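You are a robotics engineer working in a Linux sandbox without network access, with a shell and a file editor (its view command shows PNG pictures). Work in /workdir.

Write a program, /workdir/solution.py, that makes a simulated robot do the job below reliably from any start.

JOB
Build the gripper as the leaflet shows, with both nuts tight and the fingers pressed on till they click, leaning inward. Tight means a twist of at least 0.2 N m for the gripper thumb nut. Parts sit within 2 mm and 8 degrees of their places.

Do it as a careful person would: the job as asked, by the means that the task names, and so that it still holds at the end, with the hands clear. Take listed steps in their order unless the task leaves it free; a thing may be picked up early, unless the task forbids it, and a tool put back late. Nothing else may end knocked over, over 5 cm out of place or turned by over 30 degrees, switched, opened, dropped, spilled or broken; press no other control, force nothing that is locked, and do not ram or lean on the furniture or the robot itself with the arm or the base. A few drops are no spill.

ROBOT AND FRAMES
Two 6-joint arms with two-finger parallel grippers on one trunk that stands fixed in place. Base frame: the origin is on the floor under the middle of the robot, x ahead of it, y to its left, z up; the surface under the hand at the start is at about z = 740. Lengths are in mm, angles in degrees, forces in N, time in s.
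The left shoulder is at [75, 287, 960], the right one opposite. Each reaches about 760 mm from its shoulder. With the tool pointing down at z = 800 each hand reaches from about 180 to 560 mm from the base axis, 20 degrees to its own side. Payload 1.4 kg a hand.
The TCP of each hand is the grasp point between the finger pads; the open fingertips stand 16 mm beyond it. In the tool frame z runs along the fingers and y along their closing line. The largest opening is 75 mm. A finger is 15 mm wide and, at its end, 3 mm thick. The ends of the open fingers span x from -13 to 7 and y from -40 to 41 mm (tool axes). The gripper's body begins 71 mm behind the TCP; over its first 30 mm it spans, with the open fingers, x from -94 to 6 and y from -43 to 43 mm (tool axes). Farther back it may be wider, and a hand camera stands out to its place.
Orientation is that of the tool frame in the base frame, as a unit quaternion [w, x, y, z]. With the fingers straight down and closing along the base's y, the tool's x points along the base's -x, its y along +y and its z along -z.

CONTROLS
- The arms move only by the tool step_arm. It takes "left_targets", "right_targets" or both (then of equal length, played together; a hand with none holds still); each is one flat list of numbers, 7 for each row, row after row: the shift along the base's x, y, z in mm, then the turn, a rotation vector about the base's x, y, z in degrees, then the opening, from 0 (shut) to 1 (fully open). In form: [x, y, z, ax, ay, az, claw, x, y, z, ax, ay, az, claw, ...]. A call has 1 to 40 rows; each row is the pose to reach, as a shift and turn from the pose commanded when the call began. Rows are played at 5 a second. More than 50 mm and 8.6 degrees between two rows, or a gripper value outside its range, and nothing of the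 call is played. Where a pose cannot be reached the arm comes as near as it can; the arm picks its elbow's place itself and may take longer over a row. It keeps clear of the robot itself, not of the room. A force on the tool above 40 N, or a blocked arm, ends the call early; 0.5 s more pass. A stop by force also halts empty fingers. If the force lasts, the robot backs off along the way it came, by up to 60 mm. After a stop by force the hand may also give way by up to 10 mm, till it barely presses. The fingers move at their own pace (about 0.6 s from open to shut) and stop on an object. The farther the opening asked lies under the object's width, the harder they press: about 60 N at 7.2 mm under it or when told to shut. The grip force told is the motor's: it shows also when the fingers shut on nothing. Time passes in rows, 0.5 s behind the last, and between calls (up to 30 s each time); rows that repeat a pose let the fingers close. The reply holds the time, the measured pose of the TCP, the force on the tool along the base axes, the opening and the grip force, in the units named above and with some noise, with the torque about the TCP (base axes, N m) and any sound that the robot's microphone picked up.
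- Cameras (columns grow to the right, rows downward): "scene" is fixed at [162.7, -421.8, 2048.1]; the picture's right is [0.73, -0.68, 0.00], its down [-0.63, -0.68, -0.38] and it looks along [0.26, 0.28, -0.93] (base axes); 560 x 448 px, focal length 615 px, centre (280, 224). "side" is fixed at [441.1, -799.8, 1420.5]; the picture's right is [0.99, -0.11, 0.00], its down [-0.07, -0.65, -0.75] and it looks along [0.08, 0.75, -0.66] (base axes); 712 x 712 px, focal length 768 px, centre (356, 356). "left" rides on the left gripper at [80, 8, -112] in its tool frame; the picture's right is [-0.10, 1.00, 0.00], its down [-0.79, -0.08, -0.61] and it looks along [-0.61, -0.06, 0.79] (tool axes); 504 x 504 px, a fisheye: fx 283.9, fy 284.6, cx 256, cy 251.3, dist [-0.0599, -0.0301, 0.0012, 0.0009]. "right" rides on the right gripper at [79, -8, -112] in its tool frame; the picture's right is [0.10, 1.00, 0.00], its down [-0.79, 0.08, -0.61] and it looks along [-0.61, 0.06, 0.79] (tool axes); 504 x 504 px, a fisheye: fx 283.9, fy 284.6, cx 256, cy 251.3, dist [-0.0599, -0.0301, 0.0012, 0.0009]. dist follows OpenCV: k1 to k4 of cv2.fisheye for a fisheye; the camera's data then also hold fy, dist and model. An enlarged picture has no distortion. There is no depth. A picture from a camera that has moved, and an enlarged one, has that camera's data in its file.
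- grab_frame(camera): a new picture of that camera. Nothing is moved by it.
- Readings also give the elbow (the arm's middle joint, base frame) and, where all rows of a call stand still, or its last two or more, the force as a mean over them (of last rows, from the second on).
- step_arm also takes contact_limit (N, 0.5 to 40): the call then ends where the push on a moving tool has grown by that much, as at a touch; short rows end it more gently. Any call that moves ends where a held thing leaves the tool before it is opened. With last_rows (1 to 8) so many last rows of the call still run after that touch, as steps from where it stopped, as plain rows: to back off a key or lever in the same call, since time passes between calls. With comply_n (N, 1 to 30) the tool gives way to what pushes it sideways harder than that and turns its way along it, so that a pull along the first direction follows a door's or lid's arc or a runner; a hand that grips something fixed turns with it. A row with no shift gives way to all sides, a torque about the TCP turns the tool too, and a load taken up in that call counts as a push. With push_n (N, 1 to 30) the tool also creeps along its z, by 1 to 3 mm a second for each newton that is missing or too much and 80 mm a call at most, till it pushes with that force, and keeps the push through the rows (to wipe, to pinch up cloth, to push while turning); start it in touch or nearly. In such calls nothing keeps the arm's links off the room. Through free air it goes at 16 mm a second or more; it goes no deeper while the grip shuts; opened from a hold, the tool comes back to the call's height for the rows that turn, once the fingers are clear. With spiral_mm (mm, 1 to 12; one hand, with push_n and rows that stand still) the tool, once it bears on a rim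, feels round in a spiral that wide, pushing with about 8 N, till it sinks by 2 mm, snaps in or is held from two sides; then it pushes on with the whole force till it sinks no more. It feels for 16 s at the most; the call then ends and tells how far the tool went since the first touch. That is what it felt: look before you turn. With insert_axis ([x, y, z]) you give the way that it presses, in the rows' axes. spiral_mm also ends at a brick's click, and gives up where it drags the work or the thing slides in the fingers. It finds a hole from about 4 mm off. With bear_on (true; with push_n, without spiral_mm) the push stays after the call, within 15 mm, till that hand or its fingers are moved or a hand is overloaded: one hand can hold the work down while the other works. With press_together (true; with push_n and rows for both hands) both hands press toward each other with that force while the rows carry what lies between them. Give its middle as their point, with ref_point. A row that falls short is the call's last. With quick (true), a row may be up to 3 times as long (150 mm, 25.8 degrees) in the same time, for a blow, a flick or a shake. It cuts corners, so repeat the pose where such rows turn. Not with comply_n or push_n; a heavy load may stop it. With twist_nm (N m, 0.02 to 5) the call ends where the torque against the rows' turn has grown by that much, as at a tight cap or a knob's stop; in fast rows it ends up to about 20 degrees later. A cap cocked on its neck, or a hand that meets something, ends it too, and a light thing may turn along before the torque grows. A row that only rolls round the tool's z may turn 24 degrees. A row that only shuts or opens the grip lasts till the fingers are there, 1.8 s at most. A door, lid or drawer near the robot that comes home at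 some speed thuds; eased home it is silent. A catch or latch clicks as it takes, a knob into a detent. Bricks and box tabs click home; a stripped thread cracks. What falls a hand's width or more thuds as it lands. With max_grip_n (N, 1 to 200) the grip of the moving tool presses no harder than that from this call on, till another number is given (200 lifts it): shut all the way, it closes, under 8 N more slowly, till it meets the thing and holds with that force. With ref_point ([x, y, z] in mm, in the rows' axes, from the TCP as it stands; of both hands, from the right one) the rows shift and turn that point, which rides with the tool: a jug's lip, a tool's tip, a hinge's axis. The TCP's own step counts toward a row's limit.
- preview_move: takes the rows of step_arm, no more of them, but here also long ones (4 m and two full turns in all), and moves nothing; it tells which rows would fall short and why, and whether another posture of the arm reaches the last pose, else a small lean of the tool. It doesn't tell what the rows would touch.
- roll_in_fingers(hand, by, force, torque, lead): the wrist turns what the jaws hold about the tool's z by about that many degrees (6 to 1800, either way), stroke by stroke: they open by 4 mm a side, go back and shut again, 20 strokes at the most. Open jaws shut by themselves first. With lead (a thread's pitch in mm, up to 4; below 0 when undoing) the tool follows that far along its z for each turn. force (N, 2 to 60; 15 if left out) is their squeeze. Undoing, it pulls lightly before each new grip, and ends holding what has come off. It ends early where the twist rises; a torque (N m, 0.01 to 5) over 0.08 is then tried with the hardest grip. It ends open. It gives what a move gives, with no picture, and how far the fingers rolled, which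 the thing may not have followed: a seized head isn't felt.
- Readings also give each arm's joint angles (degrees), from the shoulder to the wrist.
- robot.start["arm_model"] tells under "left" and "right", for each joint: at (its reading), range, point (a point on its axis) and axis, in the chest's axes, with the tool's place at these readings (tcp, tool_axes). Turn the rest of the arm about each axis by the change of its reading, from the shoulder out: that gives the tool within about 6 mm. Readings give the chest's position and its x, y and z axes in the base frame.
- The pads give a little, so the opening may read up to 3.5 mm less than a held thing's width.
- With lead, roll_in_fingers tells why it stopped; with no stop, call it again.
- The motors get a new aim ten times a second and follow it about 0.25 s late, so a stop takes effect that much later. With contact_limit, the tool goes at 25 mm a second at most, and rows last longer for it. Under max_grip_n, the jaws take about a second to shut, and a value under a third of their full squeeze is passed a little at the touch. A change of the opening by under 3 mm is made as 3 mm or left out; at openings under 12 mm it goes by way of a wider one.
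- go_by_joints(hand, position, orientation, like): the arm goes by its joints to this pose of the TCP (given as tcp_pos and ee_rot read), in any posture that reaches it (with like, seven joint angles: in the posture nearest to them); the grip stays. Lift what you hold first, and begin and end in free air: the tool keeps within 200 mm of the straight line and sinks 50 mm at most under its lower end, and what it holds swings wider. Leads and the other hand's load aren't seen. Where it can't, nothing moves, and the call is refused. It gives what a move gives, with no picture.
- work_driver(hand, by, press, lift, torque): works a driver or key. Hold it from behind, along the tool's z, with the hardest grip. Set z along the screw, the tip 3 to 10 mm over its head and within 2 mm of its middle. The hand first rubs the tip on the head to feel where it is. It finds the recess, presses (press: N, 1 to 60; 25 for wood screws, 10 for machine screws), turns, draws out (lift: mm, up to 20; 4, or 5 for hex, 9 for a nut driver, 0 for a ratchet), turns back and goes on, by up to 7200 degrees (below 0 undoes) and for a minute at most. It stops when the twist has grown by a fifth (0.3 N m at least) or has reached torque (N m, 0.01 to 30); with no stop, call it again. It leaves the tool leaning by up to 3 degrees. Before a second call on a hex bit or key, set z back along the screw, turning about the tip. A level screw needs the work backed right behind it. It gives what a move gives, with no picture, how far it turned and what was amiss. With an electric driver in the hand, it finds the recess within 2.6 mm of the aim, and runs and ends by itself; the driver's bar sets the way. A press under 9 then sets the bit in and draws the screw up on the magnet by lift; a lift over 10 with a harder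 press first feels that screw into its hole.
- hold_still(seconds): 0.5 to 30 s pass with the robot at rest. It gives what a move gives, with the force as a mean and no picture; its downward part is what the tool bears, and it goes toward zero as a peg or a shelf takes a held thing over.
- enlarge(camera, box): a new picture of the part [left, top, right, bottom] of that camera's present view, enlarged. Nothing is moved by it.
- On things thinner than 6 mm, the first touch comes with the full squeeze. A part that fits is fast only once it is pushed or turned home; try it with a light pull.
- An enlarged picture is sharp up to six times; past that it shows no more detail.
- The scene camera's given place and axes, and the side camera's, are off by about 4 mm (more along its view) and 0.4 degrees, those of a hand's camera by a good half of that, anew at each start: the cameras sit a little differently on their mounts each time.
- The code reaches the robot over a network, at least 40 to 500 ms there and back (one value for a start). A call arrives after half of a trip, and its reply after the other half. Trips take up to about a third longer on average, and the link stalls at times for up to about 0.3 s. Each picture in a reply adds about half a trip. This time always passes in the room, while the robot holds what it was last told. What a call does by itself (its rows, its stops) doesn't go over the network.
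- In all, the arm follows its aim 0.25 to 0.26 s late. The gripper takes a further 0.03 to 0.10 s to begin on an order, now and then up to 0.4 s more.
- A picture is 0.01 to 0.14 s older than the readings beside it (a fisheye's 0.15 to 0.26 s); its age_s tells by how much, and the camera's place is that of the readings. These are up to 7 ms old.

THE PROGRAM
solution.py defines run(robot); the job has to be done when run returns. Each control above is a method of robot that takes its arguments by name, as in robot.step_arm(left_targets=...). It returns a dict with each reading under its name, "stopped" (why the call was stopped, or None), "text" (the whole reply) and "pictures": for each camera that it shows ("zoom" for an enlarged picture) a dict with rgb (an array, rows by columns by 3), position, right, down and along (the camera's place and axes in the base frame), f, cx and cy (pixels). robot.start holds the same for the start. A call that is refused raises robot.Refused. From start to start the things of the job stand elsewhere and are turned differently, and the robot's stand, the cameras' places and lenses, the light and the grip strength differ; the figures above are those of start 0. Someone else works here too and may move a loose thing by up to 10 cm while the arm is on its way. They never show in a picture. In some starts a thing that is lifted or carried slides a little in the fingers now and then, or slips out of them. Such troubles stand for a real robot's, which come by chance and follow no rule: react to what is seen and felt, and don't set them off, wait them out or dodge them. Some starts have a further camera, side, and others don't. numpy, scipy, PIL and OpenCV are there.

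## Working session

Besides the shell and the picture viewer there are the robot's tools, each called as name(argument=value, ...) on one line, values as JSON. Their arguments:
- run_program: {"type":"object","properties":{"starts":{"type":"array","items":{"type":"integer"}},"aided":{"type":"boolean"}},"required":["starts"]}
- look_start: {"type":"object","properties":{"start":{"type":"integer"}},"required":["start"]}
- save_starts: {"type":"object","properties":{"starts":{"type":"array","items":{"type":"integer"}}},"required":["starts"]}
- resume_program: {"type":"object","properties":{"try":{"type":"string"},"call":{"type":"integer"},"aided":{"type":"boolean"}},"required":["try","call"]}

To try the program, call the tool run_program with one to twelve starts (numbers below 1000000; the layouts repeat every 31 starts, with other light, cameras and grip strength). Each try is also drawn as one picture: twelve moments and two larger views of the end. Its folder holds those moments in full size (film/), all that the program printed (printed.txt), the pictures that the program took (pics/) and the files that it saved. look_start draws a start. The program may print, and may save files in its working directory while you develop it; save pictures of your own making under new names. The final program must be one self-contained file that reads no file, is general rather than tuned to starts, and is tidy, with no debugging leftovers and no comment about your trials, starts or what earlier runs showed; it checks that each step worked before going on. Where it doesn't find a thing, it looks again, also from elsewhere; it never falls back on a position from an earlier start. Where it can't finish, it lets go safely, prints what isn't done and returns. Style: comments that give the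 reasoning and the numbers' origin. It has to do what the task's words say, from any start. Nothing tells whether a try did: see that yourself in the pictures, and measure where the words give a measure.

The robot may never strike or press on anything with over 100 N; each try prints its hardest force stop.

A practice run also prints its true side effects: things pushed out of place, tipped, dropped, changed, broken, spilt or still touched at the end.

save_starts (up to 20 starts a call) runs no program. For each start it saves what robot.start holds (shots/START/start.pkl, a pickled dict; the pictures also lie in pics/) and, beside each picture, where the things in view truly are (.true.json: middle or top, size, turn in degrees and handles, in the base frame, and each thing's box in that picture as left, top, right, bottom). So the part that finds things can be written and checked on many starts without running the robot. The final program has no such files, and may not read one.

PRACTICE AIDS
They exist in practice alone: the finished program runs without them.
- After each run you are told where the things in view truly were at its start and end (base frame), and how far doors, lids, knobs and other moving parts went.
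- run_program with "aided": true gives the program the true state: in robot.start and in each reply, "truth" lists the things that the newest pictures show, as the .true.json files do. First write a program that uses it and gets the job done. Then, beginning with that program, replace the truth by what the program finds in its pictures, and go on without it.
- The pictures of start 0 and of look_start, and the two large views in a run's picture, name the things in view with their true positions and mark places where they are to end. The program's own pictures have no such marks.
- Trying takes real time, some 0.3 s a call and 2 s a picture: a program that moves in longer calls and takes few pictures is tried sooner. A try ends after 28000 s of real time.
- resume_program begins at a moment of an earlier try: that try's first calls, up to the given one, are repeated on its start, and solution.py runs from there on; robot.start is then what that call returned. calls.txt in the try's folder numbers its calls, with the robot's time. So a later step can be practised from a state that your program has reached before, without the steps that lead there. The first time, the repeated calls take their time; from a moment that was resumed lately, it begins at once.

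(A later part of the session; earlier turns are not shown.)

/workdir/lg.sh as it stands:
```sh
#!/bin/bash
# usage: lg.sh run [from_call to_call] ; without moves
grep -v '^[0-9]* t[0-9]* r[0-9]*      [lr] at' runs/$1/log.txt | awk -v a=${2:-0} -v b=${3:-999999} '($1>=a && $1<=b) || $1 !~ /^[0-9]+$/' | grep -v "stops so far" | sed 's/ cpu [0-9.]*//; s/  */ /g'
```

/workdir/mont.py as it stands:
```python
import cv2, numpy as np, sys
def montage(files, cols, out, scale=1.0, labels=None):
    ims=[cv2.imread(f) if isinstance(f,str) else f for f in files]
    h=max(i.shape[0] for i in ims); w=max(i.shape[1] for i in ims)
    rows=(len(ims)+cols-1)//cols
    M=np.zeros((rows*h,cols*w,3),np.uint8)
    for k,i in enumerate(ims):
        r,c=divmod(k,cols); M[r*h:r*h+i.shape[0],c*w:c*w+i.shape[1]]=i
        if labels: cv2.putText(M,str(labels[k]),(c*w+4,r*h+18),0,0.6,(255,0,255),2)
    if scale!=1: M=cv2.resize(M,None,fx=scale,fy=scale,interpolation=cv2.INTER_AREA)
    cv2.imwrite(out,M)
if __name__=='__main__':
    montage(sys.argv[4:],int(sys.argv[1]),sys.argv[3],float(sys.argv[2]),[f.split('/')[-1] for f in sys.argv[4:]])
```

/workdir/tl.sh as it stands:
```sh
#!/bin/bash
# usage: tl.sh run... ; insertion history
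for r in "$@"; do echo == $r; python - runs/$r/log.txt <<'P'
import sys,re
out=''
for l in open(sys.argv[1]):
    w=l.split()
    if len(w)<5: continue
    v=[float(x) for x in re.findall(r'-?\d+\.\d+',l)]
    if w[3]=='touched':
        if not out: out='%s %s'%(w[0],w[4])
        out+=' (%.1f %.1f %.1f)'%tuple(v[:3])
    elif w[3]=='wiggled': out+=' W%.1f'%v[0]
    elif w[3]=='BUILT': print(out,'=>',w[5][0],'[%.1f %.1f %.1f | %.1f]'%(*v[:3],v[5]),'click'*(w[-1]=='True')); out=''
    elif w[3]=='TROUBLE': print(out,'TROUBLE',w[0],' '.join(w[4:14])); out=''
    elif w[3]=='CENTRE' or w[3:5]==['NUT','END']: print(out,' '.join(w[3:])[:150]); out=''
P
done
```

run_program(starts=[1017,1020,1022,1041,1045,1019])

```text
start 1017: the program ran to its end; ended at 1939 s after 1691 calls; force stops 0; side effects: none; picture: runs/037_start1017/film.png
truly, at the start (base frame, mm): gripper body middle [460.0, -116.0, 784.0], turned 69.0 degrees; servo motor middle [545.0, 80.0, 770.0], turned -90.0 degrees; guide frame middle [618.0, 145.0, 752.0], turned -90.0 degrees; brass pinion middle [553.0, 164.0, 749.0], turned -180.0 degrees; slotted cover middle [622.0, -345.0, 755.0], turned -90.0 degrees; brass spacer middle [545.0, 225.0, 750.0], turned -90.0 degrees; toothed slider middle [479.0, 166.0, 759.0], turned -90.0 degrees; rubber fingertip middle [441.0, -298.0, 757.0], turned 153.0 degrees; brass spacer middle [477.0, 225.0, 750.0], turned -90.0 degrees; toothed slider middle [479.0, 78.0, 759.0], turned -90.0 degrees; rubber fingertip middle [530.0, -331.0, 757.0], turned -65.0 degrees; gripper thumb nut middle [537.0, -407.0, 751.0], turned 179.0 degrees; gripper finger middle [548.0, -260.0, 754.0], turned -38.0 degrees; gripper thumb nut middle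 [492.0, -443.0, 751.0], turned 0.0 degrees; gripper finger middle [477.0, -277.0, 772.0], turned -90.0 degrees; gripper drive tray middle [550.0, 145.0, 746.0], turned -90.0 degrees
truly, at the end (base frame, mm): gripper body middle [328.0, -2.0, 784.0], turned 80.0 degrees; servo motor middle [326.0, -12.0, 782.0], turned 80.0 degrees; guide frame middle [328.0, -2.0, 801.0], turned -101.0 degrees; brass pinion middle [327.0, -2.0, 803.0], turned -74.0 degrees; slotted cover middle [328.0, -2.0, 812.0], turned -101.0 degrees; brass spacer middle [316.0, -67.0, 786.0], turned -176.0 degrees; toothed slider middle [321.0, 2.0, 814.0], turned 79.0 degrees; rubber fingertip middle [325.0, -19.0, 865.0], turned -101.0 degrees; toothed slider middle [334.0, -7.0, 814.0], turned -101.0 degrees; rubber fingertip middle [331.0, 15.0, 865.0], turned 79.0 degrees; gripper thumb nut middle [316.0, -67.0, 822.0], turned -118.0 degrees; gripper finger middle [324.0, -25.0, 844.0], turned -101.0 degrees; gripper thumb nut middle [340.0, 63.0, 822.0], turned 20.0 degrees; gripper finger middle [332.0, 20.0, 844.0], turned 79.0 degrees; gripper drive tray middle [550.0, 145.0, 746.0], turned -90.0 degrees; gripper finger tray middle [550.0, -345.0, 746.0], turned -90.0 degrees
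a slider has left its guide
a slider has left its guide
it slipped out of the fingers
it slipped out of the fingers
The gripper is built.
calls 1691 real 3313 cpu 166

start 1020: the program ran to its end; ended at 2242 s after 1658 calls; force stops 0; side effects: none; picture: runs/037_start1020/film.png
truly, at the start (base frame, mm): gripper body middle [535.0, -45.0, 784.0], turned -176.0 degrees; servo motor middle [545.0, 130.0, 770.0], turned -90.0 degrees; guide frame middle [618.0, 195.0, 752.0], turned -90.0 degrees; brass pinion middle [553.0, 191.0, 749.0], turned -96.0 degrees; slotted cover middle [622.0, -295.0, 755.0], turned -90.0 degrees; brass spacer middle [545.0, 275.0, 750.0], turned -90.0 degrees; toothed slider middle [479.0, 216.0, 759.0], turned -90.0 degrees; rubber fingertip middle [597.0, -189.0, 757.0], turned 174.0 degrees; brass spacer middle [477.0, 275.0, 750.0], turned -90.0 degrees; toothed slider middle [479.0, 128.0, 759.0], turned -90.0 degrees; rubber fingertip middle [477.0, -300.0, 757.0], turned -90.0 degrees; gripper thumb nut middle [527.0, -373.0, 751.0], turned -168.0 degrees; gripper finger middle [519.0, -254.0, 754.0], turned -40.0 degrees; gripper thumb nut middle [477.0, -370.0, 751.0], turned -90.0 degrees; gripper finger middle [477.0, -227.0, 772.0], turned -90.0 degrees; gripper finger tray middle [550.0, -295.0, 746.0], turned -90.0 degrees
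truly, at the end (base frame, mm): gripper body middle [319.0, -4.0, 784.0], turned -92.0 degrees; servo motor middle [319.0, 6.0, 782.0], turned -92.0 degrees; guide frame middle [319.0, -4.0, 801.0], turned -92.0 degrees; brass pinion middle [319.0, -4.0, 803.0], turned -159.0 degrees; slotted cover middle [319.0, -4.0, 812.0], turned 88.0 degrees; brass spacer middle [322.0, 62.0, 786.0], turned -143.0 degrees; toothed slider middle [326.0, -9.0, 814.0], turned -93.0 degrees; rubber fingertip middle [320.0, 13.0, 865.0], turned -93.0 degrees; brass spacer middle [316.0, -70.0, 786.0], turned 178.0 degrees; toothed slider middle [312.0, -1.0, 814.0], turned 87.0 degrees; rubber fingertip middle [319.0, -23.0, 865.0], turned -93.0 degrees; gripper thumb nut middle [321.0, 62.0, 822.0], turned -88.0 degrees; gripper finger middle [320.0, 19.0, 844.0], turned 87.0 degrees; gripper thumb nut middle [316.0, -70.0, 822.0], turned 41.0 degrees; gripper finger middle [318.0, -28.0, 844.0], turned -93.0 degrees; gripper drive tray middle [550.0, 195.0, 746.0], turned -90.0 degrees
the spacer isn't where it was
The gripper is built.
calls 1658 real 3734 cpu 128

start 1022: the program ran to its end; ended at 2722 s after 2354 calls; force stops 0; side effects: none; picture: runs/037_start1022/film.png
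truly, at the start (base frame, mm): gripper body middle [541.0, 49.0, 784.0], turned -9.0 degrees; servo motor middle [545.0, 230.0, 770.0], turned -90.0 degrees; guide frame middle [618.0, 295.0, 752.0], turned -90.0 degrees; brass pinion middle [544.0, 326.0, 749.0], turned 82.0 degrees; slotted cover middle [634.0, -200.0, 755.0], turned -93.0 degrees; brass spacer middle [545.0, 375.0, 750.0], turned -90.0 degrees; toothed slider middle [479.0, 316.0, 759.0], turned -90.0 degrees; rubber fingertip middle [570.0, -210.0, 757.0], turned -1.0 degrees; brass spacer middle [477.0, 375.0, 750.0], turned -90.0 degrees; toothed slider middle [478.0, 200.0, 759.0], turned -10.0 degrees; rubber fingertip middle [587.0, -96.0, 757.0], turned 54.0 degrees; gripper thumb nut middle [561.0, -292.0, 751.0], turned -126.0 degrees; gripper finger middle [543.0, -103.0, 754.0], turned 144.0 degrees; gripper thumb nut middle [485.0, -267.0, 751.0], turned -93.0 degrees; gripper finger middle [491.0, -152.0, 754.0], turned -27.0 degrees; gripper finger tray middle [562.0, -196.0, 746.0], turned -93.0 degrees
truly, at the end (base frame, mm): gripper body middle [303.0, 8.0, 784.0], turned -111.0 degrees; servo motor middle [307.0, 18.0, 782.0], turned -111.0 degrees; guide frame middle [304.0, 8.0, 801.0], turned -111.0 degrees; brass pinion middle [304.0, 8.0, 803.0], turned -56.0 degrees; slotted cover middle [304.0, 8.0, 812.0], turned 69.0 degrees; brass spacer middle [328.0, 69.0, 786.0], turned 157.0 degrees; toothed slider middle [302.0, 21.0, 814.0], turned 69.0 degrees; rubber fingertip middle [295.0, -15.0, 865.0], turned 69.0 degrees; brass spacer middle [280.0, -54.0, 786.0], turned 7.0 degrees; toothed slider middle [307.0, -4.0, 814.0], turned -111.0 degrees; rubber fingertip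 middle [305.0, 9.0, 821.0], turned 175.0 degrees; gripper thumb nut middle [280.0, -54.0, 822.0], turned -112.0 degrees; gripper finger middle [316.0, 37.0, 844.0], turned 69.0 degrees; gripper thumb nut middle [327.0, 69.0, 822.0], turned -73.0 degrees; gripper finger middle [293.0, -20.0, 844.0], turned -111.0 degrees; gripper finger tray middle [562.0, -196.0, 746.0], turned -93.0 degrees
the nut isn't seen on its stud
the finger doesn't go in
the tip isn't where it was
The gripper is built.
calls 2354 real 4912 cpu 187

start 1041: the program ran to its end; ended at 2350 s after 1998 calls; force stops 0; side effects: none; picture: runs/037_start1041/film.png
truly, at the start (base frame, mm): gripper body middle [510.0, 47.0, 784.0], turned -169.0 degrees; servo motor middle [545.0, 180.0, 770.0], turned -90.0 degrees; guide frame middle [618.0, 245.0, 752.0], turned -90.0 degrees; brass pinion middle [545.0, 243.0, 749.0], turned -90.0 degrees; slotted cover middle [622.0, -245.0, 755.0], turned -90.0 degrees; brass spacer middle [545.0, 325.0, 750.0], turned -90.0 degrees; toothed slider middle [479.0, 266.0, 759.0], turned -90.0 degrees; rubber fingertip middle [520.0, -271.0, 757.0], turned -87.0 degrees; brass spacer middle [477.0, 325.0, 750.0], turned -90.0 degrees; toothed slider middle [479.0, 178.0, 759.0], turned -90.0 degrees; rubber fingertip middle [488.0, -226.0, 757.0], turned 67.0 degrees; gripper thumb nut middle [545.0, -320.0, 751.0], turned -90.0 degrees; gripper finger middle [556.0, -167.0, 754.0], turned 110.0 degrees; gripper thumb nut middle [477.0, -320.0, 751.0], turned -90.0 degrees; gripper finger middle [462.0, -153.0, 754.0], turned -48.0 degrees; gripper drive tray middle [550.0, 245.0, 746.0], turned -90.0 degrees
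truly, at the end (base frame, mm): gripper body middle [310.0, 10.0, 784.0], turned 84.0 degrees; servo motor middle [309.0, 0.0, 782.0], turned 84.0 degrees; guide frame middle [310.0, 10.0, 801.0], turned -96.0 degrees; brass pinion middle [310.0, 10.0, 803.0], turned 177.0 degrees; slotted cover middle [310.0, 10.0, 812.0], turned 84.0 degrees; brass spacer middle [303.0, -56.0, 786.0], turned 169.0 degrees; toothed slider middle [317.0, 6.0, 814.0], turned -96.0 degrees; rubber fingertip middle [312.0, 28.0, 865.0], turned -97.0 degrees; brass spacer middle [317.0, 75.0, 786.0], turned -99.0 degrees; toothed slider middle [303.0, 15.0, 814.0], turned 84.0 degrees; rubber fingertip middle [308.0, -7.0, 865.0], turned 84.0 degrees; gripper thumb nut middle [317.0, 75.0, 822.0], turned -35.0 degrees; gripper finger middle [308.0, -13.0, 844.0], turned -96.0 degrees; gripper thumb nut middle [303.0, -56.0, 822.0], turned 8.0 degrees; gripper finger middle [312.0, 33.0, 844.0], turned 83.0 degrees; gripper drive tray middle [550.0, 245.0, 746.0], turned -90.0 degrees
the spacer isn't where it was
The gripper is built.
calls 1998 real 4017 cpu 151

start 1045: the program ran to its end; ended at 2251 s after 1548 calls; force stops 0; side effects: none; picture: runs/037_start1045/film.png
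truly, at the start (base frame, mm): gripper body middle [539.0, -47.0, 784.0], turned 51.0 degrees; servo motor middle [552.0, 104.0, 770.0], turned -134.0 degrees; guide frame middle [618.0, 195.0, 752.0], turned -90.0 degrees; brass pinion middle [535.0, 234.0, 749.0], turned -88.0 degrees; slotted cover middle [622.0, -295.0, 755.0], turned -90.0 degrees; brass spacer middle [545.0, 275.0, 750.0], turned -90.0 degrees; toothed slider middle [479.0, 216.0, 759.0], turned -90.0 degrees; rubber fingertip middle [488.0, -202.0, 757.0], turned 133.0 degrees; brass spacer middle [477.0, 275.0, 750.0], turned -90.0 degrees; toothed slider middle [479.0, 128.0, 759.0], turned -90.0 degrees; rubber fingertip middle [440.0, -196.0, 757.0], turned -147.0 degrees; gripper thumb nut middle [486.0, -390.0, 751.0], turned 23.0 degrees; gripper finger middle [542.0, -239.0, 754.0], turned -131.0 degrees; gripper thumb nut middle [441.0, -241.0, 751.0], turned 10.0 degrees; gripper finger middle [490.0, -253.0, 754.0], turned -2.0 degrees; gripper finger tray middle [550.0, -295.0, 746.0], turned -90.0 degrees
truly, at the end (base frame, mm): gripper body middle [321.0, -6.0, 784.0], turned 85.0 degrees; servo motor middle [320.0, -16.0, 782.0], turned 84.0 degrees; guide frame middle [321.0, -6.0, 801.0], turned -95.0 degrees; brass pinion middle [321.0, -5.0, 803.0], turned -137.0 degrees; slotted cover middle [320.0, -6.0, 812.0], turned 85.0 degrees; brass spacer middle [315.0, -71.0, 786.0], turned -130.0 degrees; toothed slider middle [315.0, -1.0, 814.0], turned 86.0 degrees; rubber fingertip middle [322.0, 12.0, 865.0], turned -95.0 degrees; brass spacer middle [327.0, 60.0, 786.0], turned -105.0 degrees; toothed slider middle [327.0, -9.0, 814.0], turned -95.0 degrees; rubber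 fingertip middle [320.0, -22.0, 865.0], turned -95.0 degrees; gripper thumb nut middle [327.0, 60.0, 822.0], turned 77.0 degrees; gripper finger middle [319.0, -28.0, 844.0], turned -95.0 degrees; gripper thumb nut middle [315.0, -71.0, 822.0], turned 125.0 degrees; gripper finger middle [323.0, 18.0, 844.0], turned 85.0 degrees; gripper drive tray middle [550.0, 195.0, 746.0], turned -90.0 degrees
The gripper is built.
calls 1548 real 3511 cpu 135

start 1019: the program ran to its end; ended at 1933 s after 1715 calls; force stops 0; side effects: none; picture: runs/037_start1019/film.png
truly, at the start (base frame, mm): gripper body middle [562.0, 6.0, 784.0], turned 68.0 degrees; servo motor middle [533.0, 167.0, 770.0], turned -102.0 degrees; guide frame middle [618.0, 245.0, 752.0], turned -90.0 degrees; brass pinion middle [545.0, 243.0, 749.0], turned -90.0 degrees; slotted cover middle [622.0, -245.0, 755.0], turned -90.0 degrees; brass spacer middle [545.0, 325.0, 750.0], turned -90.0 degrees; toothed slider middle [479.0, 266.0, 759.0], turned -90.0 degrees; rubber fingertip middle [571.0, -297.0, 757.0], turned 176.0 degrees; brass spacer middle [477.0, 325.0, 750.0], turned -90.0 degrees; toothed slider middle [450.0, 167.0, 759.0], turned -44.0 degrees; rubber fingertip middle [557.0, -140.0, 757.0], turned 179.0 degrees; gripper thumb nut middle [505.0, -151.0, 751.0], turned 101.0 degrees; gripper finger middle [545.0, -177.0, 772.0], turned -90.0 degrees; gripper thumb nut middle [483.0, -291.0, 751.0], turned -14.0 degrees; gripper finger middle [454.0, -189.0, 754.0], turned -117.0 degrees; gripper finger tray middle [550.0, -245.0, 746.0], turned -90.0 degrees
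truly, at the end (base frame, mm): gripper body middle [302.0, 0.0, 784.0], turned 56.0 degrees; servo motor middle [297.0, -8.0, 782.0], turned 56.0 degrees; guide frame middle [302.0, 0.0, 801.0], turned -125.0 degrees; brass pinion middle [302.0, 0.0, 803.0], turned 164.0 degrees; slotted cover middle [302.0, 0.0, 812.0], turned 55.0 degrees; brass spacer middle [265.0, -55.0, 786.0], turned 165.0 degrees; toothed slider middle [299.0, 8.0, 814.0], turned 55.0 degrees; rubber fingertip middle [313.0, 15.0, 865.0], turned -126.0 degrees; brass spacer middle [339.0, 54.0, 786.0], turned 117.0 degrees; toothed slider middle [305.0, -8.0, 814.0], turned -125.0 degrees; rubber fingertip middle [292.0, -16.0, 865.0], turned 56.0 degrees; gripper thumb nut middle [339.0, 54.0, 822.0], turned 115.0 degrees; gripper finger middle [316.0, 20.0, 844.0], turned 55.0 degrees; gripper thumb nut middle [265.0, -54.0, 822.0], turned 88.0 degrees; gripper finger middle [289.0, -20.0, 844.0], turned -125.0 degrees; gripper drive tray middle [550.0, 245.0, 746.0], turned -90.0 degrees
it slipped out of the fingers
it slipped out of the fingers
The gripper is built.
calls 1715 real 3370 cpu 147
```

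```bash
cd /workdir; ./tl.sh 037_start1022 | tail -120
```

```text
== 037_start1022
178 servo (-0.1 0.6 1.3) => T [-0.1 0.3 -0.0 | 0.0] 
246 spacer (1.5 -0.1 0.2) => T [0.1 -0.2 0.0 | -0.0] 
317 spacer (1.6 -0.7 -1.5) => T [-0.1 0.2 -0.0 | -0.0] 
431 frame (0.1 -0.1 0.5) => T [-0.1 -0.0 0.0 | -0.2] 
492 pinion (0.8 0.3 -0.4) => T [0.4 0.3 0.1 | -0.0] 
554 slider (-0.2 -0.2 9.5) W9.4 (-0.5 0.4 -0.5) => T [-0.3 0.4 -0.1 | -0.1] 
613 slider (1.0 -1.5 9.5) W1.2 (0.1 -0.2 -0.1) => T [0.1 0.2 -0.1 | -0.4] 
734 cover (0.8 1.7 18.8) W-0.2 (1.8 2.4 19.5) W-0.3 (0.4 2.5 20.4) W0.0 (0.7 2.2 19.1) W-0.0 (1.0 3.4 19.8) W-0.1 (1.6 2.2 18.8) W8.1 (0.7 0.4 9.9) => T [0.6 -0.2 10.5 | -0.6] 
 => T [0.7 -0.2 10.6 | -0.7] 
867 cover (1.5 -0.9 9.2) W0.6 (0.1 -0.3 11.8) W11.7 (-0.5 -0.8 -0.2) => T [-0.3 0.1 -0.1 | 0.1] 
951 nut (-0.2 0.1 -0.8) NUT END [-0.10 -0.10 -7.14] 2193.41 body [309.49 3.17] -91.64
1106 nut (1.6 2.0 6.1) W3.0 (4.0 10.8 2.0) TROUBLE 1119 the nut isn't seen on its stud
1195 nut (0.5 0.7 5.2) W6.0 (-0.5 -0.3 -0.6) NUT END [-0.06 -0.11 -6.10] 2207.28 body [295.04 5.39] -112.33
1409 finger (1.6 2.1 13.8) W-0.0 (1.3 0.6 14.1) W0.2 (0.4 1.4 14.5) W-0.2 (2.3 0.3 14.5) W-0.2 (-0.4 3.0 14.3) W-0.2 (1.8 1.1 14.3) W-0.2 (1.0 0.1 14.2) W0.1 (0.2 2.0 14.6) W0.1 (1.5 1.6 14.2) W0.1 (1.4 0.8 14.3) W0.0 (0.5 1.7 14.0) W0.0 (1.1 1.6 14.2) W0.4 (0.4 0.7 14.1) W0.2 (0.6 1.0 14.2) W-0.2 (2.9 1.6 14.6) W-0.1 (1.8 0.6 14.0) W0.2 (-0.1 1.5 13.8) W-0.3 (0.5 -0.4 14.2) W0.3 TROUBLE 1732 the finger doesn't go in
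1825 finger (0.6 1.0 0.2) => T [0.6 0.2 0.1 | -0.2] click
1999 finger (1.1 2.1 12.6) W0.1 (0.1 0.2 0.4) => T [0.2 -0.2 0.0 | 0.2] click
2086 tip (-0.2 0.6 22.3) W-0.3 (0.1 -0.5 22.2) W-0.1 (-0.5 -2.1 21.0) W17.8 (1.4 2.9 3.9) => T [-0.1 -0.9 0.1 | 0.2] 
2199 tip (-0.1 -0.3 20.1) W9.8 (3.1 6.2 5.1) => T [2.5 2.0 10.6 | 0.5] 
 => T [5.1 8.2 -0.2 | 0.6] 
2289 tip (-0.5 1.4 2.5) => F [7.0 15.1 -0.1 | -0.1] 
 => T [6.5 14.6 -0.7 | 0.2] 
 TROUBLE 2312 the tip isn't where it was
 => T [6.5 14.8 -0.7 | 0.1] 
 => T [0.0 -0.0 0.0 | -0.0] 
 CENTRE -2.82 [array([ 24.36, 0.55, 112.47]), array([ -6. , -0.19, 112.85])]
 CENTRE 0.61 [array([ 25.48, 0.52, 112.49]), array([-11.75, -0.4 , 112.83])]
```

View /workdir/runs/037_start1022/film.png

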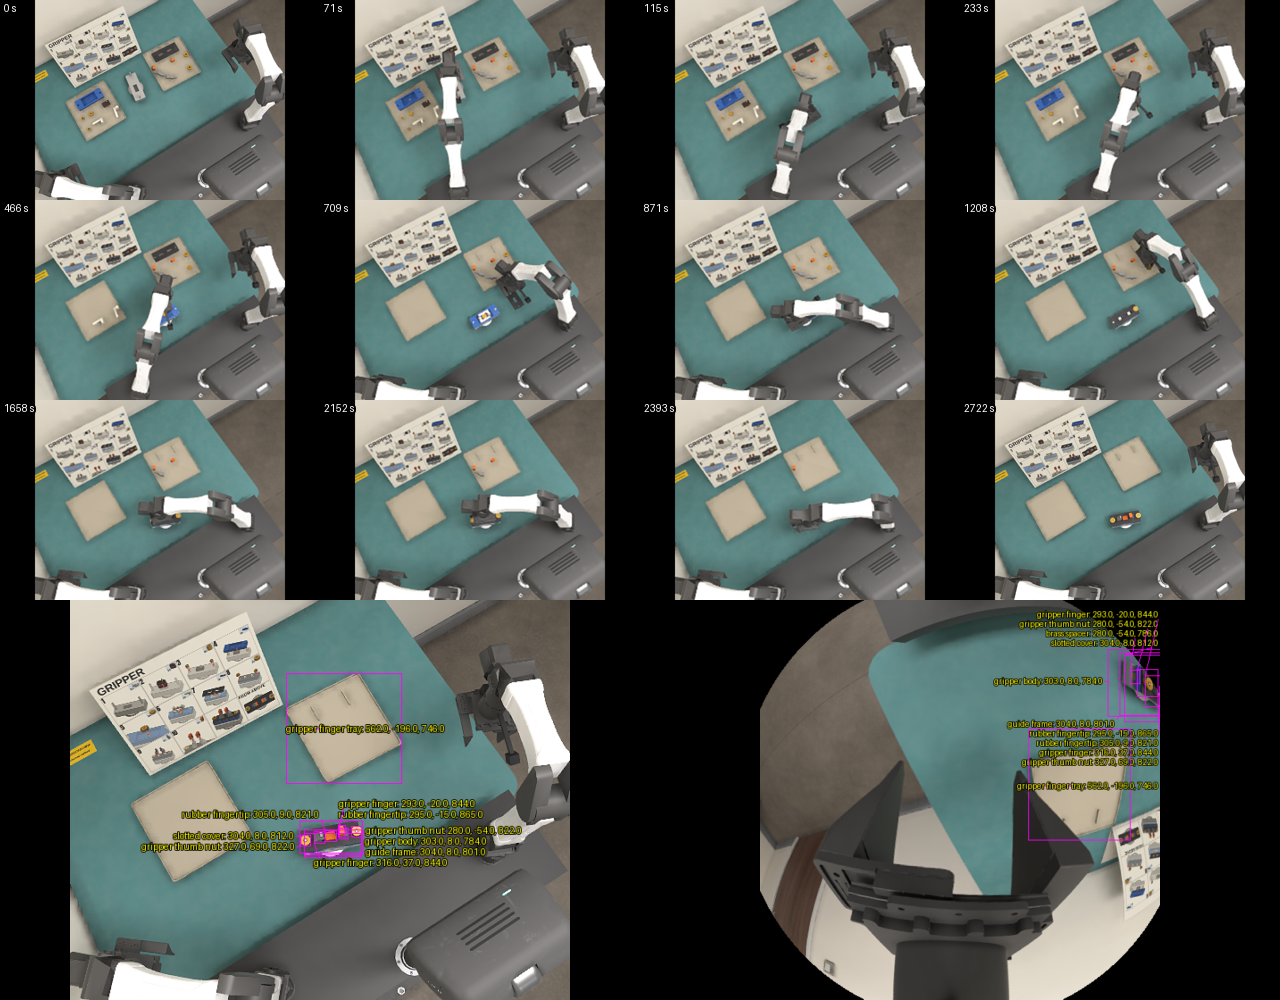

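```bash
cd /workdir; ./lg.sh 037_start1022 2130 2360 | cut -c1-220
```

```text
2131 t2468 r4436 press 7.30 [-0.11 -0.70 -0.66 -0.04 0.02 -0.11] 20.40
2132 t2469 r4439 press 10.50 [0.14 -0.59 -0.78 -0.02 -0.01 -0.16] 20.40
2133 t2469 r4442 press 13.00 [0.08 -0.75 -1.84 0.03 -0.06 -0.17] 20.40
2134 t2470 r4445 press 15.20 [0.06 -0.95 -2.10 0.16 -0.17 -0.20] 20.40
2135 t2471 r4448 press 16.30 [0.17 -0.86 -2.47 0.22 -0.21 -0.21] 20.40
2136 t2472 r4451 press 18.10 [0.06 -1.00 -2.88 0.44 -0.35 -0.26] 20.40
2137 t2473 r4454 press 18.60 [-0.06 -1.00 -3.14 0.54 -0.44 -0.33] 20.40
2138 t2473 r4456 press 20.70 [-0.46 -0.54 -3.38 0.70 -0.62 -0.40] 20.40
2139 t2474 r4459 press 21.00 [-0.39 -0.49 -3.47 0.70 -0.63 -0.36] 20.40
2140 t2475 r4462 press 23.60 [-0.33 -0.34 -3.64 0.73 -0.65 -0.36] 20.40
2147 t2481 r4472 m504 body +13 q 0.57 n 183 d [-0.19 1.02 0.14 0.12 -0.05 0.04] sd [0.17 0.18 0.21] sw -0.1%
2147 t2481 r4472 m505 slider +0 q 0.00 n 0 NONE d [0.00 0.00 0.00 0.00 0.00 0.00] sd [0.22 0.38 0.26] sw -0.4%
2147 t2481 r4472 m506 slider +0 q 0.00 n 0 NONE d [0.00 0.00 0.00 0.00 0.00 0.00] sd [0.19 0.28 0.33] sw -0.6%
2147 t2481 r4473 m507 finger +0 q 0.53 n 211 d [-0.18 0.01 0.09 0.12 -0.16 0.03] sd [0.17 0.33 0.43] sw 0.3%
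2147 t2481 r4473 m508 finger +0 q 0.79 n 115 d [2.53 6.30 0.01 0.00 -0.03 -0.02] sd [0.13 0.21 0.25] sw 0.9%
2147 t2481 r4473 m509 tip +0 q 0.90 n 68 d [2.43 5.71 0.12 -0.20 0.06 0.13] sd [0.21 0.48 0.80] sw 0.3%
2148 t2481 r4474 m510 tip +0 q 0.74 n 134 d [0.08 -0.27 -0.02 -0.32 0.11 0.06] sd [0.13 0.30 0.49] sw 0.3%
2148 t2481 r4474 BUILT tip True [-0.12 -0.86 0.07 -0.49 0.18 0.20] False
2148 t2481 r4474 CHECKPOINT 2148 step 14 tip 2
2148 t2481 r4474 PLAN tip right cost 8.77 width 21.00 goal 0 tilt 19.98 20.25
2148 t2481 r4474 way 0
2150 t2487 r4479 m511 tip +0 q 0.69 n 134 d [3.76 2.64 -0.06 -0.10 0.07 0.30] sd [0.23 0.30 0.41] sw -1.0%
2156 t2491 r4483 m512 tip +0 q 0.69 n 134 d [0.25 -0.07 -0.04 -0.15 0.09 -0.12] sd [0.18 0.25 0.28] sw -1.1%
2162 t2496 r4486 m513 tip +0 q 0.72 n 134 d [-0.18 -0.31 -0.37 -0.17 0.14 -0.09] sd [0.17 0.22 0.23] sw -1.2%
2173 t2506 r4498 m514 tip +0 held q 0.76 n 93 d [-0.62 -0.68 1.80 -2.96 1.94 0.06] sd [0.27 0.35 0.36] sw -0.8%
2173 t2506 r4498 CHECKPOINT 2173 held tip
2173 t2506 r4498 way 0
2175 t2512 r4509 m515 body +13 q 0.49 n 237 d [0.05 -0.34 -0.36 -0.11 0.01 -0.08] sd [0.17 0.18 0.21] sw -0.1%
2175 t2512 r4509 m516 slider +0 q 0.52 n 31 d [1.55 4.08 0.02 -0.13 0.05 -0.02] sd [0.16 0.19 0.26] sw -0.5%
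2175 t2512 r4509 m517 slider +0 q 0.64 n 15 d [-1.41 -2.78 -0.11 -0.01 0.01 0.05] sd [0.20 0.26 0.30] sw -0.7%
2175 t2512 r4509 m518 finger +0 q 0.65 n 212 d [-2.28 -5.64 0.10 0.08 -0.03 0.07] sd [0.23 0.28 0.35] sw 0.1%
2175 t2512 r4509 m519 finger +0 q 0.69 n 157 d [0.04 0.02 -0.01 0.04 0.01 0.07] sd [0.14 0.16 0.23] sw 0.9%
2175 t2512 r4509 m520 tip +0 q 0.90 n 49 d [0.17 0.22 0.10 0.11 0.07 0.12] sd [0.23 0.19 0.39] sw 0.5%
2176 t2512 r4511 m521 tip +0 held q 0.68 n 117 d [-0.69 -1.11 0.90 -0.15 -0.11 -0.28] sd [0.14 0.28 0.24] sw 0.2%
2182 t2518 r4520 m522 tip +0 held q 0.71 n 118 d [-0.16 -0.25 0.20 0.03 -0.02 -0.01] sd [0.12 0.24 0.19] sw 0.5%
2182 t2518 r4521 m523 body +13 q 0.71 n 130 d [0.22 -0.43 0.09 -0.06 -0.02 -0.11] sd [0.20 0.22 0.20] sw -0.1%
2182 t2518 r4521 m524 finger +0 q 0.77 n 77 d [-0.14 0.19 0.06 0.06 0.10 0.02] sd [0.14 0.25 0.26] sw 0.2%
2186 t2521 r4527 m525 tip +0 held q 0.70 n 118 d [-0.05 -0.08 0.07 -0.02 -0.03 -0.01] sd [0.10 0.22 0.16] sw 0.6%
2186 t2521 r4527 m526 body +13 q 0.71 n 112 d [0.09 -0.21 -0.11 -0.00 -0.02 -0.08] sd [0.17 0.19 0.19] sw -0.1%
2186 t2521 r4527 m527 finger +0 q 0.75 n 39 d [-0.21 -0.39 -0.04 0.05 0.13 0.08] sd [0.13 0.24 0.22] sw 0.2%
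2199 t2532 r4555 m528 tip +0 held q 0.70 n 118 d [-0.03 -0.02 0.07 0.07 -0.04 -0.01] sd [0.15 0.33 0.27] sw 0.7%
2199 t2532 r4556 m529 body +13 q 0.70 n 108 d [-0.36 0.59 0.06 0.13 -0.03 -0.24] sd [0.20 0.22 0.19] sw -0.1%
2199 t2532 r4556 m530 finger +0 q 0.76 n 33 d [0.22 0.74 -0.07 -0.02 0.05 0.03] sd [0.14 0.25 0.21] sw 0.2%
2199 t2532 r4556 touched tip [-0.09 -0.28 20.11 0.30 -0.34 -0.03]
2200 t2541 r4595 wiggled tip 9.84 [2.71 1.96 10.47]
2208 t2546 r4620 m531 tip +0 held q 0.76 n 74 d [0.55 0.90 -0.64 -0.10 -0.36 -0.43] sd [0.15 0.34 0.26] sw 0.3%
2208 t2546 r4620 m532 body +13 q 0.49 n 97 d [0.16 -0.83 -0.22 -0.02 0.06 -0.01] sd [0.20 0.23 0.20] sw -0.1%
2208 t2546 r4620 m533 finger +0 q 0.38 n 32 d [0.50 -0.33 -0.02 0.01 0.02 -0.05] sd [0.15 0.28 0.20] sw 0.2%
2208 t2546 r4620 touched tip [3.12 6.22 5.12 0.45 -1.28 -0.54]
2210 t2549 r4631 press 10.50 [-0.70 -0.29 -1.16 -0.14 -0.11 0.06] 20.40
2211 t2550 r4635 press 12.90 [-0.68 -0.22 -1.78 -0.08 -0.16 0.07] 20.40
2212 t2551 r4639 press 13.80 [-0.79 -0.09 -2.72 -0.03 -0.20 0.14] 20.40
2213 t2551 r4644 press 15.80 [-1.31 0.36 -3.61 0.10 -0.20 0.24] 20.40
2214 t2552 r4648 press 17.80 [-1.14 0.39 -4.98 0.25 -0.35 0.21] 20.60
2215 t2553 r4652 press 18.60 [-1.24 0.76 -5.94 0.41 -0.38 0.26] 20.40
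2216 t2554 r4655 press 20.30 [-1.22 0.83 -7.08 0.59 -0.41 0.28] 20.40
2217 t2555 r4658 press 22.30 [-1.17 1.19 -8.48 1.12 -0.17 0.33] 20.60
2224 t2560 r4671 m534 body +14 q 0.58 n 136 d [-4.45 -4.90 0.55 0.13 -0.14 0.20] sd [0.18 0.20 0.21] sw -0.1%
2224 t2560 r4671 m535 slider +0 q 0.14 n 20 NONE d [0.00 0.00 0.00 0.00 0.00 0.00] sd [0.21 0.29 0.25] sw -0.5%
2224 t2560 r4671 m536 slider +0 q 0.00 n 0 NONE d [0.00 0.00 0.00 0.00 0.00 0.00] sd [0.22 0.35 0.29] sw -0.7%
2224 t2560 r4671 m537 finger +0 q 0.00 n 0 NONE d [0.00 0.00 0.00 0.00 0.00 0.00] sd [0.23 0.35 0.28] sw 0.2%
2224 t2560 r4671 m538 finger +0 q 0.77 n 128 d [0.12 -0.21 0.09 0.05 -0.05 -0.09] sd [0.14 0.17 0.22] sw 0.9%
2224 t2560 r4671 m539 tip +0 q 0.67 n 41 d [1.48 0.51 0.25 -0.09 0.44 -0.25] sd [0.25 0.58 0.62] sw 10.7%
2224 t2560 r4671 m540 tip +0 q 0.76 n 134 d [-0.02 -0.07 0.00 -0.15 0.06 -0.00] sd [0.13 0.22 0.32] sw 0.5%
2225 t2560 r4673 m541 tip +0 q 0.71 n 104 d [1.55 2.19 10.39 -2.46 0.97 0.64] sd [0.19 0.45 0.51] sw 10.8%
2225 t2560 r4673 BUILT tip True [2.48 2.00 10.61 -2.54 1.35 0.46] False
2225 t2560 r4673 way 0
2227 t2567 r4678 m542 body +14 q 0.47 n 250 d [4.79 3.13 -0.06 0.06 -0.26 0.39] sd [0.19 0.20 0.26] sw -0.1%
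2227 t2567 r4678 m543 slider +0 q 0.00 n 0 NONE d [0.00 0.00 0.00 0.00 0.00 0.00] sd [0.21 0.31 0.32] sw -0.4%
2227 t2567 r4678 m544 slider +0 q 0.00 n 0 NONE d [0.00 0.00 0.00 0.00 0.00 0.00] sd [0.23 0.33 0.38] sw -0.6%
2227 t2567 r4678 m545 finger +0 q 0.37 n 152 d [-0.30 -1.52 0.47 -0.15 0.03 0.16] sd [0.18 0.18 0.37] sw 0.6%
2227 t2567 r4678 m546 finger +0 q 0.59 n 116 d [-2.55 -4.98 -0.27 -0.07 -0.13 -0.17] sd [0.15 0.23 0.31] sw 0.9%
2227 t2567 r4678 m547 tip +0 q 0.55 n 68 d [2.38 5.51 1.10 -0.62 -0.01 0.52] sd [0.29 0.24 0.62] sw 9.9%
2227 t2567 r4679 m548 tip +0 q 0.90 n 49 d [-2.11 -4.64 -0.26 -0.03 -0.11 -0.10] sd [0.18 0.30 0.47] sw 0.7%
2228 t2567 r4680 m549 tip +0 q 0.81 n 37 d [-0.52 -0.66 -11.43 1.46 -1.56 -0.18] sd [0.43 0.33 1.20] sw 10.0%
2228 t2567 r4680 BUILT tip True [5.08 8.15 -0.23 -1.57 -0.20 0.63] False
2228 t2567 r4680 way 0
2229 t2574 r4684 way 0
2231 t2581 r4690 m550 tip +0 q 0.52 n 134 d [0.36 -0.40 0.61 0.14 0.33 -0.33] sd [0.16 0.30 0.58] sw 9.8%
2237 t2585 r4695 m551 tip +0 q 0.49 n 134 d [-0.16 -0.09 0.50 -0.45 0.25 -0.26] sd [0.14 0.23 0.40] sw 9.8%
2242 t2589 r4698 m552 tip +0 q 0.43 n 134 d [0.07 -0.26 0.11 -0.37 0.13 -0.10] sd [0.13 0.21 0.32] sw 9.8%
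2252 t2597 r4710 m553 tip +0 held q 0.66 n 128 d [1.52 3.62 3.20 4.35 -1.11 0.13] sd [0.16 0.27 0.49] sw 3.8%
2257 t2601 r4724 m554 tip +0 held q 0.64 n 132 d [0.01 -0.08 -0.02 0.18 -0.01 0.06] sd [0.12 0.20 0.33] sw 3.6%
2257 t2601 r4724 way 0
2259 t2604 r4729 m555 body +13 q 0.47 n 266 d [0.18 0.62 0.63 -0.04 0.09 -0.01] sd [0.19 0.18 0.26] sw -0.0%
2259 t2604 r4729 m556 slider +0 q 0.55 n 37 d [1.10 0.61 -0.67 0.04 -0.07 0.13] sd [0.20 0.20 0.31] sw -0.5%
2259 t2604 r4729 m557 slider +0 q 0.34 n 71 d [0.46 1.06 -0.18 -0.15 0.05 -0.04] sd [0.18 0.17 0.37] sw -0.7%
2259 t2604 r4729 m558 finger +0 q 0.23 n 277 NONE d [0.00 0.00 0.00 0.00 0.00 0.00] sd [0.24 0.25 0.36] sw 0.6%
2259 t2604 r4729 m559 finger +0 q 0.49 n 155 d [-0.20 -0.21 0.20 -0.06 0.05 -0.01] sd [0.19 0.20 0.31] sw 1.0%
2259 t2604 r4729 m560 tip +0 q 0.83 n 56 d [-0.36 -0.27 0.60 0.03 -0.20 -0.02] sd [0.28 0.27 0.42] sw 0.7%
2260 t2604 r4731 m561 tip +0 held q 0.66 n 134 d [-0.01 -0.05 -0.03 -0.02 0.08 -0.02] sd [0.10 0.17 0.26] sw 3.9%
2264 t2608 r4737 m562 tip +0 held q 0.66 n 134 d [0.01 -0.01 -0.02 0.01 -0.01 0.04] sd [0.09 0.15 0.23] sw 3.9%
2264 t2608 r4738 m563 body +13 q 0.36 n 107 d [-0.22 0.37 0.10 0.15 0.01 -0.18] sd [0.20 0.22 0.25] sw -0.0%
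2264 t2608 r4738 m564 finger +0 q 0.32 n 213 d [0.27 -0.12 0.41 0.05 -0.14 -0.09] sd [0.12 0.17 0.29] sw 0.5%
2270 t2613 r4745 m565 tip +0 held q 0.60 n 133 d [0.02 0.01 0.04 0.08 -0.06 0.02] sd [0.08 0.14 0.20] sw 3.9%
2270 t2613 r4745 m566 body +13 q 0.33 n 101 d [-0.12 0.35 -0.04 0.07 0.06 -0.10] sd [0.18 0.20 0.22] sw -0.0%
2270 t2613 r4745 m567 finger +0 q 0.32 n 183 d [0.35 -0.34 0.26 -0.07 -0.09 -0.07] sd [0.12 0.16 0.25] sw 0.4%
2289 t2628 r4782 m568 tip +0 held q 0.53 n 134 d [-0.11 -0.27 0.08 -1.91 0.79 -0.21] sd [0.12 0.25 0.36] sw 4.0%
2289 t2628 r4782 m569 body +13 q 0.38 n 108 d [-0.04 0.52 -0.04 -0.02 0.04 0.15] sd [0.21 0.23 0.21] sw -0.0%
2289 t2628 r4782 m570 finger +0 q 0.30 n 116 NONE d [0.00 0.00 0.00 0.00 0.00 0.00] sd [0.26 0.40 0.26] sw 0.4%
2289 t2628 r4782 touched tip [-0.53 1.45 2.47 -2.02 0.39 -0.28]
2291 t2631 r4794 press 11.70 [0.58 0.53 -0.71 0.01 -0.28 0.15] 20.40
2292 t2631 r4798 press 13.50 [0.74 0.90 -1.05 -0.20 -0.68 0.25] 20.40
2293 t2632 r4801 press 14.20 [0.40 0.86 -1.27 -0.57 -0.82 0.24] 20.40
2294 t2633 r4804 press 15.40 [0.54 0.96 -1.52 -0.53 -0.86 0.24] 20.40
2295 t2634 r4809 press 16.80 [0.54 0.90 -1.74 -0.47 -1.01 0.27] 20.40
2296 t2635 r4814 press 16.50 [0.64 1.00 -1.88 -0.44 -1.06 0.36] 20.40
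2297 t2636 r4817 press 20.50 [0.37 0.44 -1.91 -0.36 -1.27 0.39] 20.40
2298 t2636 r4821 press 21.40 [0.30 0.36 -1.92 -0.36 -1.26 0.30] 20.40
2299 t2637 r4825 press 24.00 [0.39 0.25 -2.13 -0.38 -1.28 0.29] 20.40
2306 t2643 r4839 m571 body +14 q 0.49 n 172 d [-0.01 -0.40 0.30 -0.14 0.00 0.02] sd [0.18 0.18 0.22] sw -0.0%
2306 t2643 r4839 m572 slider +0 q 0.00 n 0 NONE d [0.00 0.00 0.00 0.00 0.00 0.00] sd [0.19 0.26 0.28] sw -0.5%
2306 t2643 r4840 m573 slider +0 q 0.30 n 93 d [-0.00 0.17 -0.05 -0.04 0.04 0.05] sd [0.15 0.18 0.33] sw -0.6%
2306 t2643 r4840 m574 finger +0 q 0.41 n 109 d [-3.58 -8.60 0.27 -0.04 0.01 -0.10] sd [0.14 0.21 0.28] sw 0.3%
2306 t2643 r4840 m575 finger +0 q 0.47 n 20 d [0.10 0.35 -0.33 0.01 0.06 0.05] sd [0.14 0.21 0.28] sw 1.0%
2306 t2643 r4840 m576 tip +0 q 0.64 n 68 d [3.54 6.08 -0.15 0.76 0.68 -0.22] sd [0.23 0.47 0.90] sw 7.1%
2306 t2643 r4840 m577 tip +0 q 0.85 n 67 d [-0.07 -0.04 0.09 0.14 -0.09 -0.04] sd [0.15 0.29 0.37] sw 0.6%
2307 t2643 r4841 m578 tip +0 q 0.42 n 79 NONE d [0.00 0.00 0.00 0.00 0.00 0.00] sd [0.23 0.47 0.90] sw 7.1%
2307 t2643 r4841 BUILT tip False [7.01 15.11 -0.07 0.74 0.63 -0.12] False
2307 t2643 r4841 way 0
2309 t2651 r4847 m579 body +14 q 0.54 n 238 d [0.35 0.16 0.23 0.01 -0.07 0.05] sd [0.17 0.19 0.24] sw -0.0%
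2309 t2651 r4847 m580 slider +0 q 0.00 n 0 NONE d [0.00 0.00 0.00 0.00 0.00 0.00] sd [0.19 0.24 0.30] sw -0.5%
2309 t2651 r4847 m581 slider +0 q 0.00 n 0 NONE d [0.00 0.00 0.00 0.00 0.00 0.00] sd [0.20 0.24 0.35] sw -0.6%
2309 t2651 r4847 m582 finger +0 q 0.27 n 238 NONE d [0.00 0.00 0.00 0.00 0.00 0.00] sd [0.22 0.30 0.32] sw 0.2%
2309 t2651 r4847 m583 finger +0 q 0.52 n 137 d [-0.17 -0.21 0.04 -0.01 0.07 0.00] sd [0.15 0.15 0.30] sw 0.9%
2309 t2651 r4847 m584 tip +0 q 0.52 n 51 d [-0.52 -0.60 -0.68 0.71 -0.18 0.05] sd [0.32 0.33 0.74] sw 6.1%
2309 t2651 r4847 m585 tip +0 q 0.72 n 61 d [0.20 0.04 0.08 0.03 0.16 0.21] sd [0.16 0.14 0.38] sw 0.7%
2310 t2651 r4849 m586 tip +0 q 0.47 n 51 d [-0.19 -0.32 -0.32 0.29 0.08 0.35] sd [0.24 0.24 0.55] sw 5.7%
2310 t2651 r4849 BUILT tip True [6.48 14.63 -0.73 1.67 0.54 0.25] False
2310 t2651 r4849 way 0
2312 t2659 r4854 m587 tip +0 q 0.35 n 134 NONE d [0.00 0.00 0.00 0.00 0.00 0.00] sd [0.40 0.47 0.64] sw 5.7%
2312 t2659 r4854 TROUBLE the tip isn't where it was
2312 t2659 r4854 CHECKPOINT 2312 trouble
2315 t2662 r4857 way 0
2317 t2669 r4864 m588 tray +0 q 0.70 n 451 d [-0.00 -0.02 0.03 0.02 0.04 0.00] sd [0.17 0.09 0.52] sw 0.2%
2318 t2669 r4864 m589 tray +0 q 0.72 n 452 d [0.00 -0.01 -0.01 -0.01 0.00 -0.00] sd [0.19 0.16 0.56] sw 0.5%
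2319 t2669 r4865 m590 body +14 q 0.56 n 238 d [-0.00 0.60 0.22 0.03 -0.12 0.01] sd [0.16 0.16 0.71] sw -0.1%
2319 t2669 r4866 way 0
2321 t2676 r4873 m591 body +14 q 0.53 n 238 d [-0.06 -0.37 0.17 -0.03 -0.04 -0.01] sd [0.17 0.18 0.23] sw -0.1%
2321 t2676 r4873 m592 slider +0 q 0.00 n 0 NONE d [0.00 0.00 0.00 0.00 0.00 0.00] sd [0.19 0.23 0.30] sw -0.6%
2321 t2676 r4873 m593 slider +0 q 0.00 n 0 NONE d [0.00 0.00 0.00 0.00 0.00 0.00] sd [0.20 0.24 0.35] sw -0.7%
2321 t2676 r4873 m594 finger +0 q 0.23 n 243 NONE d [0.00 0.00 0.00 0.00 0.00 0.00] sd [0.21 0.29 0.31] sw 0.2%
2321 t2676 r4873 m595 finger +0 q 0.52 n 128 d [-0.20 -0.19 0.09 0.01 0.00 -0.01] sd [0.14 0.14 0.29] sw 0.7%
2321 t2676 r4873 m596 tip +0 q 0.50 n 52 d [-0.13 0.25 0.03 0.41 -0.13 -0.04] sd [0.23 0.22 0.52] sw 5.8%
2321 t2676 r4873 m597 tip +0 q 0.75 n 68 d [0.05 -0.05 0.04 0.04 0.14 0.14] sd [0.15 0.12 0.36] sw 0.6%
2322 t2676 r4875 m598 tip +0 q 0.50 n 51 d [-0.04 -0.05 -0.06 0.20 -0.14 -0.06] sd [0.19 0.18 0.44] sw 5.7%
2322 t2676 r4875 BUILT tip True [6.46 14.83 -0.71 2.24 0.28 0.14] False
2322 t2676 r4875 way 0
2324 t2685 r4882 m599 body +14 q 0.51 n 261 d [0.16 -0.97 0.55 -0.16 -0.03 -0.06] sd [0.17 0.17 0.22] sw -0.1%
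2324 t2685 r4882 m600 slider +0 q 0.00 n 0 NONE d [0.00 0.00 0.00 0.00 0.00 0.00] sd [0.19 0.24 0.28] sw -0.6%
2324 t2685 r4882 m601 slider +0 q 0.29 n 111 NONE d [0.00 0.00 0.00 0.00 0.00 0.00] sd [0.19 0.21 0.34] sw -0.7%
2324 t2685 r4882 m602 finger +0 q 0.30 n 129 NONE d [0.00 0.00 0.00 0.00 0.00 0.00] sd [0.20 0.26 0.30] sw 0.2%
2324 t2685 r4882 m603 finger +0 q 0.52 n 140 d [0.07 -0.09 0.02 -0.03 0.02 0.03] sd [0.16 0.17 0.28] sw 0.7%
2324 t2685 r4882 m604 tip +0 q 0.29 n 68 NONE d [0.00 0.00 0.00 0.00 0.00 0.00] sd [0.23 0.21 0.47] sw 5.7%
2324 t2685 r4882 m605 tip +0 q 0.82 n 49 d [-0.05 -0.10 0.11 -0.04 -0.07 0.01] sd [0.18 0.20 0.34] sw 0.7%
2325 t2685 r4884 m606 tip +0 q 0.44 n 68 d [2.58 4.74 -12.32 4.95 4.61 0.21] sd [0.28 0.19 0.75] sw 5.8%
2325 t2685 r4884 m607 tip +0 q 0.24 n 68 NONE d [0.00 0.00 0.00 0.00 0.00 0.00] sd [1.04 0.97 2.65] sw 3.5%
2325 t2685 r4884 BUILT tip True [0.00 -0.00 0.00 0.00 0.00 -0.00] False
2325 t2685 r4884 CHECKPOINT 2325 step 15 centring the sliders
2325 t2685 r4884 way 0
2327 t2692 r4888 m608 body +14 q 0.51 n 260 d [0.66 -0.36 0.42 -0.10 -0.11 0.06] sd [0.17 0.17 0.22] sw -0.1%
2327 t2692 r4888 m609 slider +0 q 0.48 n 38 d [0.11 -0.10 0.15 0.00 -0.04 0.03] sd [0.16 0.16 0.28] sw -0.6%
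2327 t2692 r4889 m610 slider +0 q 0.27 n 32 NONE d [0.00 0.00 0.00 0.00 0.00 0.00] sd [0.19 0.18 0.34] sw -0.7%
2327 t2692 r4889 m611 finger +0 q 0.32 n 121 d [-0.76 -1.20 -0.48 -0.11 0.01 -0.01] sd [0.17 0.15 0.29] sw -0.0%
2327 t2692 r4889 m612 finger +0 q 0.61 n 105 d [-0.04 0.06 -0.03 0.02 0.03 -0.03] sd [0.14 0.14 0.27] sw 0.7%
2327 t2692 r4889 m613 tip +0 q 0.25 n 68 NONE d [0.00 0.00 0.00 0.00 0.00 0.00] sd [1.26 0.61 2.70] sw 3.5%
2327 t2692 r4889 m614 tip +0 q 0.86 n 49 d [0.18 0.09 0.11 0.08 -0.04 -0.05] sd [0.17 0.16 0.34] sw 0.8%
2328 t2692 r4890 m615 tip +0 q 0.84 n 49 d [0.13 0.11 0.02 0.14 -0.06 -0.06] sd [0.15 0.17 0.31] sw 0.9%
2328 t2692 r4890 m616 tip +0 q 0.28 n 60 NONE d [0.00 0.00 0.00 0.00 0.00 0.00] sd [1.32 1.11 2.70] sw 3.5%
2328 t2692 r4890 CENTRE -2.82 [array([ 24.36, 0.55, 112.47]), array([ -6. , -0.19, 112.85])]
2350 t2712 r4903 way 0
2352 t2715 r4905 m617 body +14 q 0.45 n 270 d [0.07 -0.15 0.16 -0.06 -0.02 0.02] sd [0.17 0.17 0.22] sw -0.1%
2352 t2715 r4905 m618 slider +0 q 0.39 n 54 d [0.33 0.28 0.05 -0.03 -0.01 0.04] sd [0.16 0.15 0.28] sw -0.5%
2352 t2715 r4905 m619 slider +0 q 0.35 n 43 d [-0.74 -0.12 -0.39 0.04 0.06 0.10] sd [0.17 0.14 0.33] sw -0.8%
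2352 t2715 r4906 m620 finger +0 q 0.26 n 118 NONE d [0.00 0.00 0.00 0.00 0.00 0.00] sd [0.18 0.18 0.30] sw -0.0%
2352 t2715 r4906 m621 finger +0 q 0.62 n 131 d [0.48 0.83 -0.13 -0.03 0.07 0.02] sd [0.14 0.13 0.27] sw 0.7%
2352 t2715 r4906 m622 tip +0 q 0.35 n 63 d [1.16 2.81 0.02 0.45 -0.21 0.55] sd [0.52 0.26 1.08] sw 4.0%
2352 t2715 r4906 m623 tip +0 q 0.84 n 61 d [0.46 0.80 -0.00 0.17 0.02 -0.12] sd [0.15 0.16 0.32] sw 0.9%
2353 t2715 r4907 m624 tip +0 q 0.82 n 68 d [0.28 0.86 0.07 0.24 0.11 -0.27] sd [0.14 0.16 0.29] sw 0.7%
2353 t2715 r4907 m625 tip +0 q 0.33 n 68 d [-0.32 -0.01 -0.01 0.48 -0.53 0.45] sd [0.31 0.16 0.64] sw 1.6%
2353 t2715 r4907 CENTRE 0.61 [array([ 25.48, 0.52, 112.49]), array([-11.75, -0.4 , 112.83])]
2353 t2715 r4907 CHECKPOINT 2353 step 16 parking the hands
2353 t2715 r4907 way 0
2354 t2722 r4912 END
```

```bash
cd /workdir; cat ov.sh; ./ov.sh 037_start1022 4 0.75 520 524 530 533 534 539 541 542 549 550 553 555
```

```text
#!/bin/bash
# usage: ov.sh run cols scale n1 n2 ...
r=$1; c=$2; s=$3; shift 3; f=""; for n in "$@"; do f="$f runs/$r/ov/$(printf %04d $n).jpg"; done
python - $c $s $f <<'P'
import sys,cv2; sys.path.insert(0,'/workdir')
from mont import montage
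ims=[cv2.resize(cv2.imread(f),(600,600),interpolation=cv2.INTER_AREA) for f in sys.argv[3:]]
montage(ims,int(sys.argv[1]),'/workdir/pics/m.png',float(sys.argv[2]))
P
```

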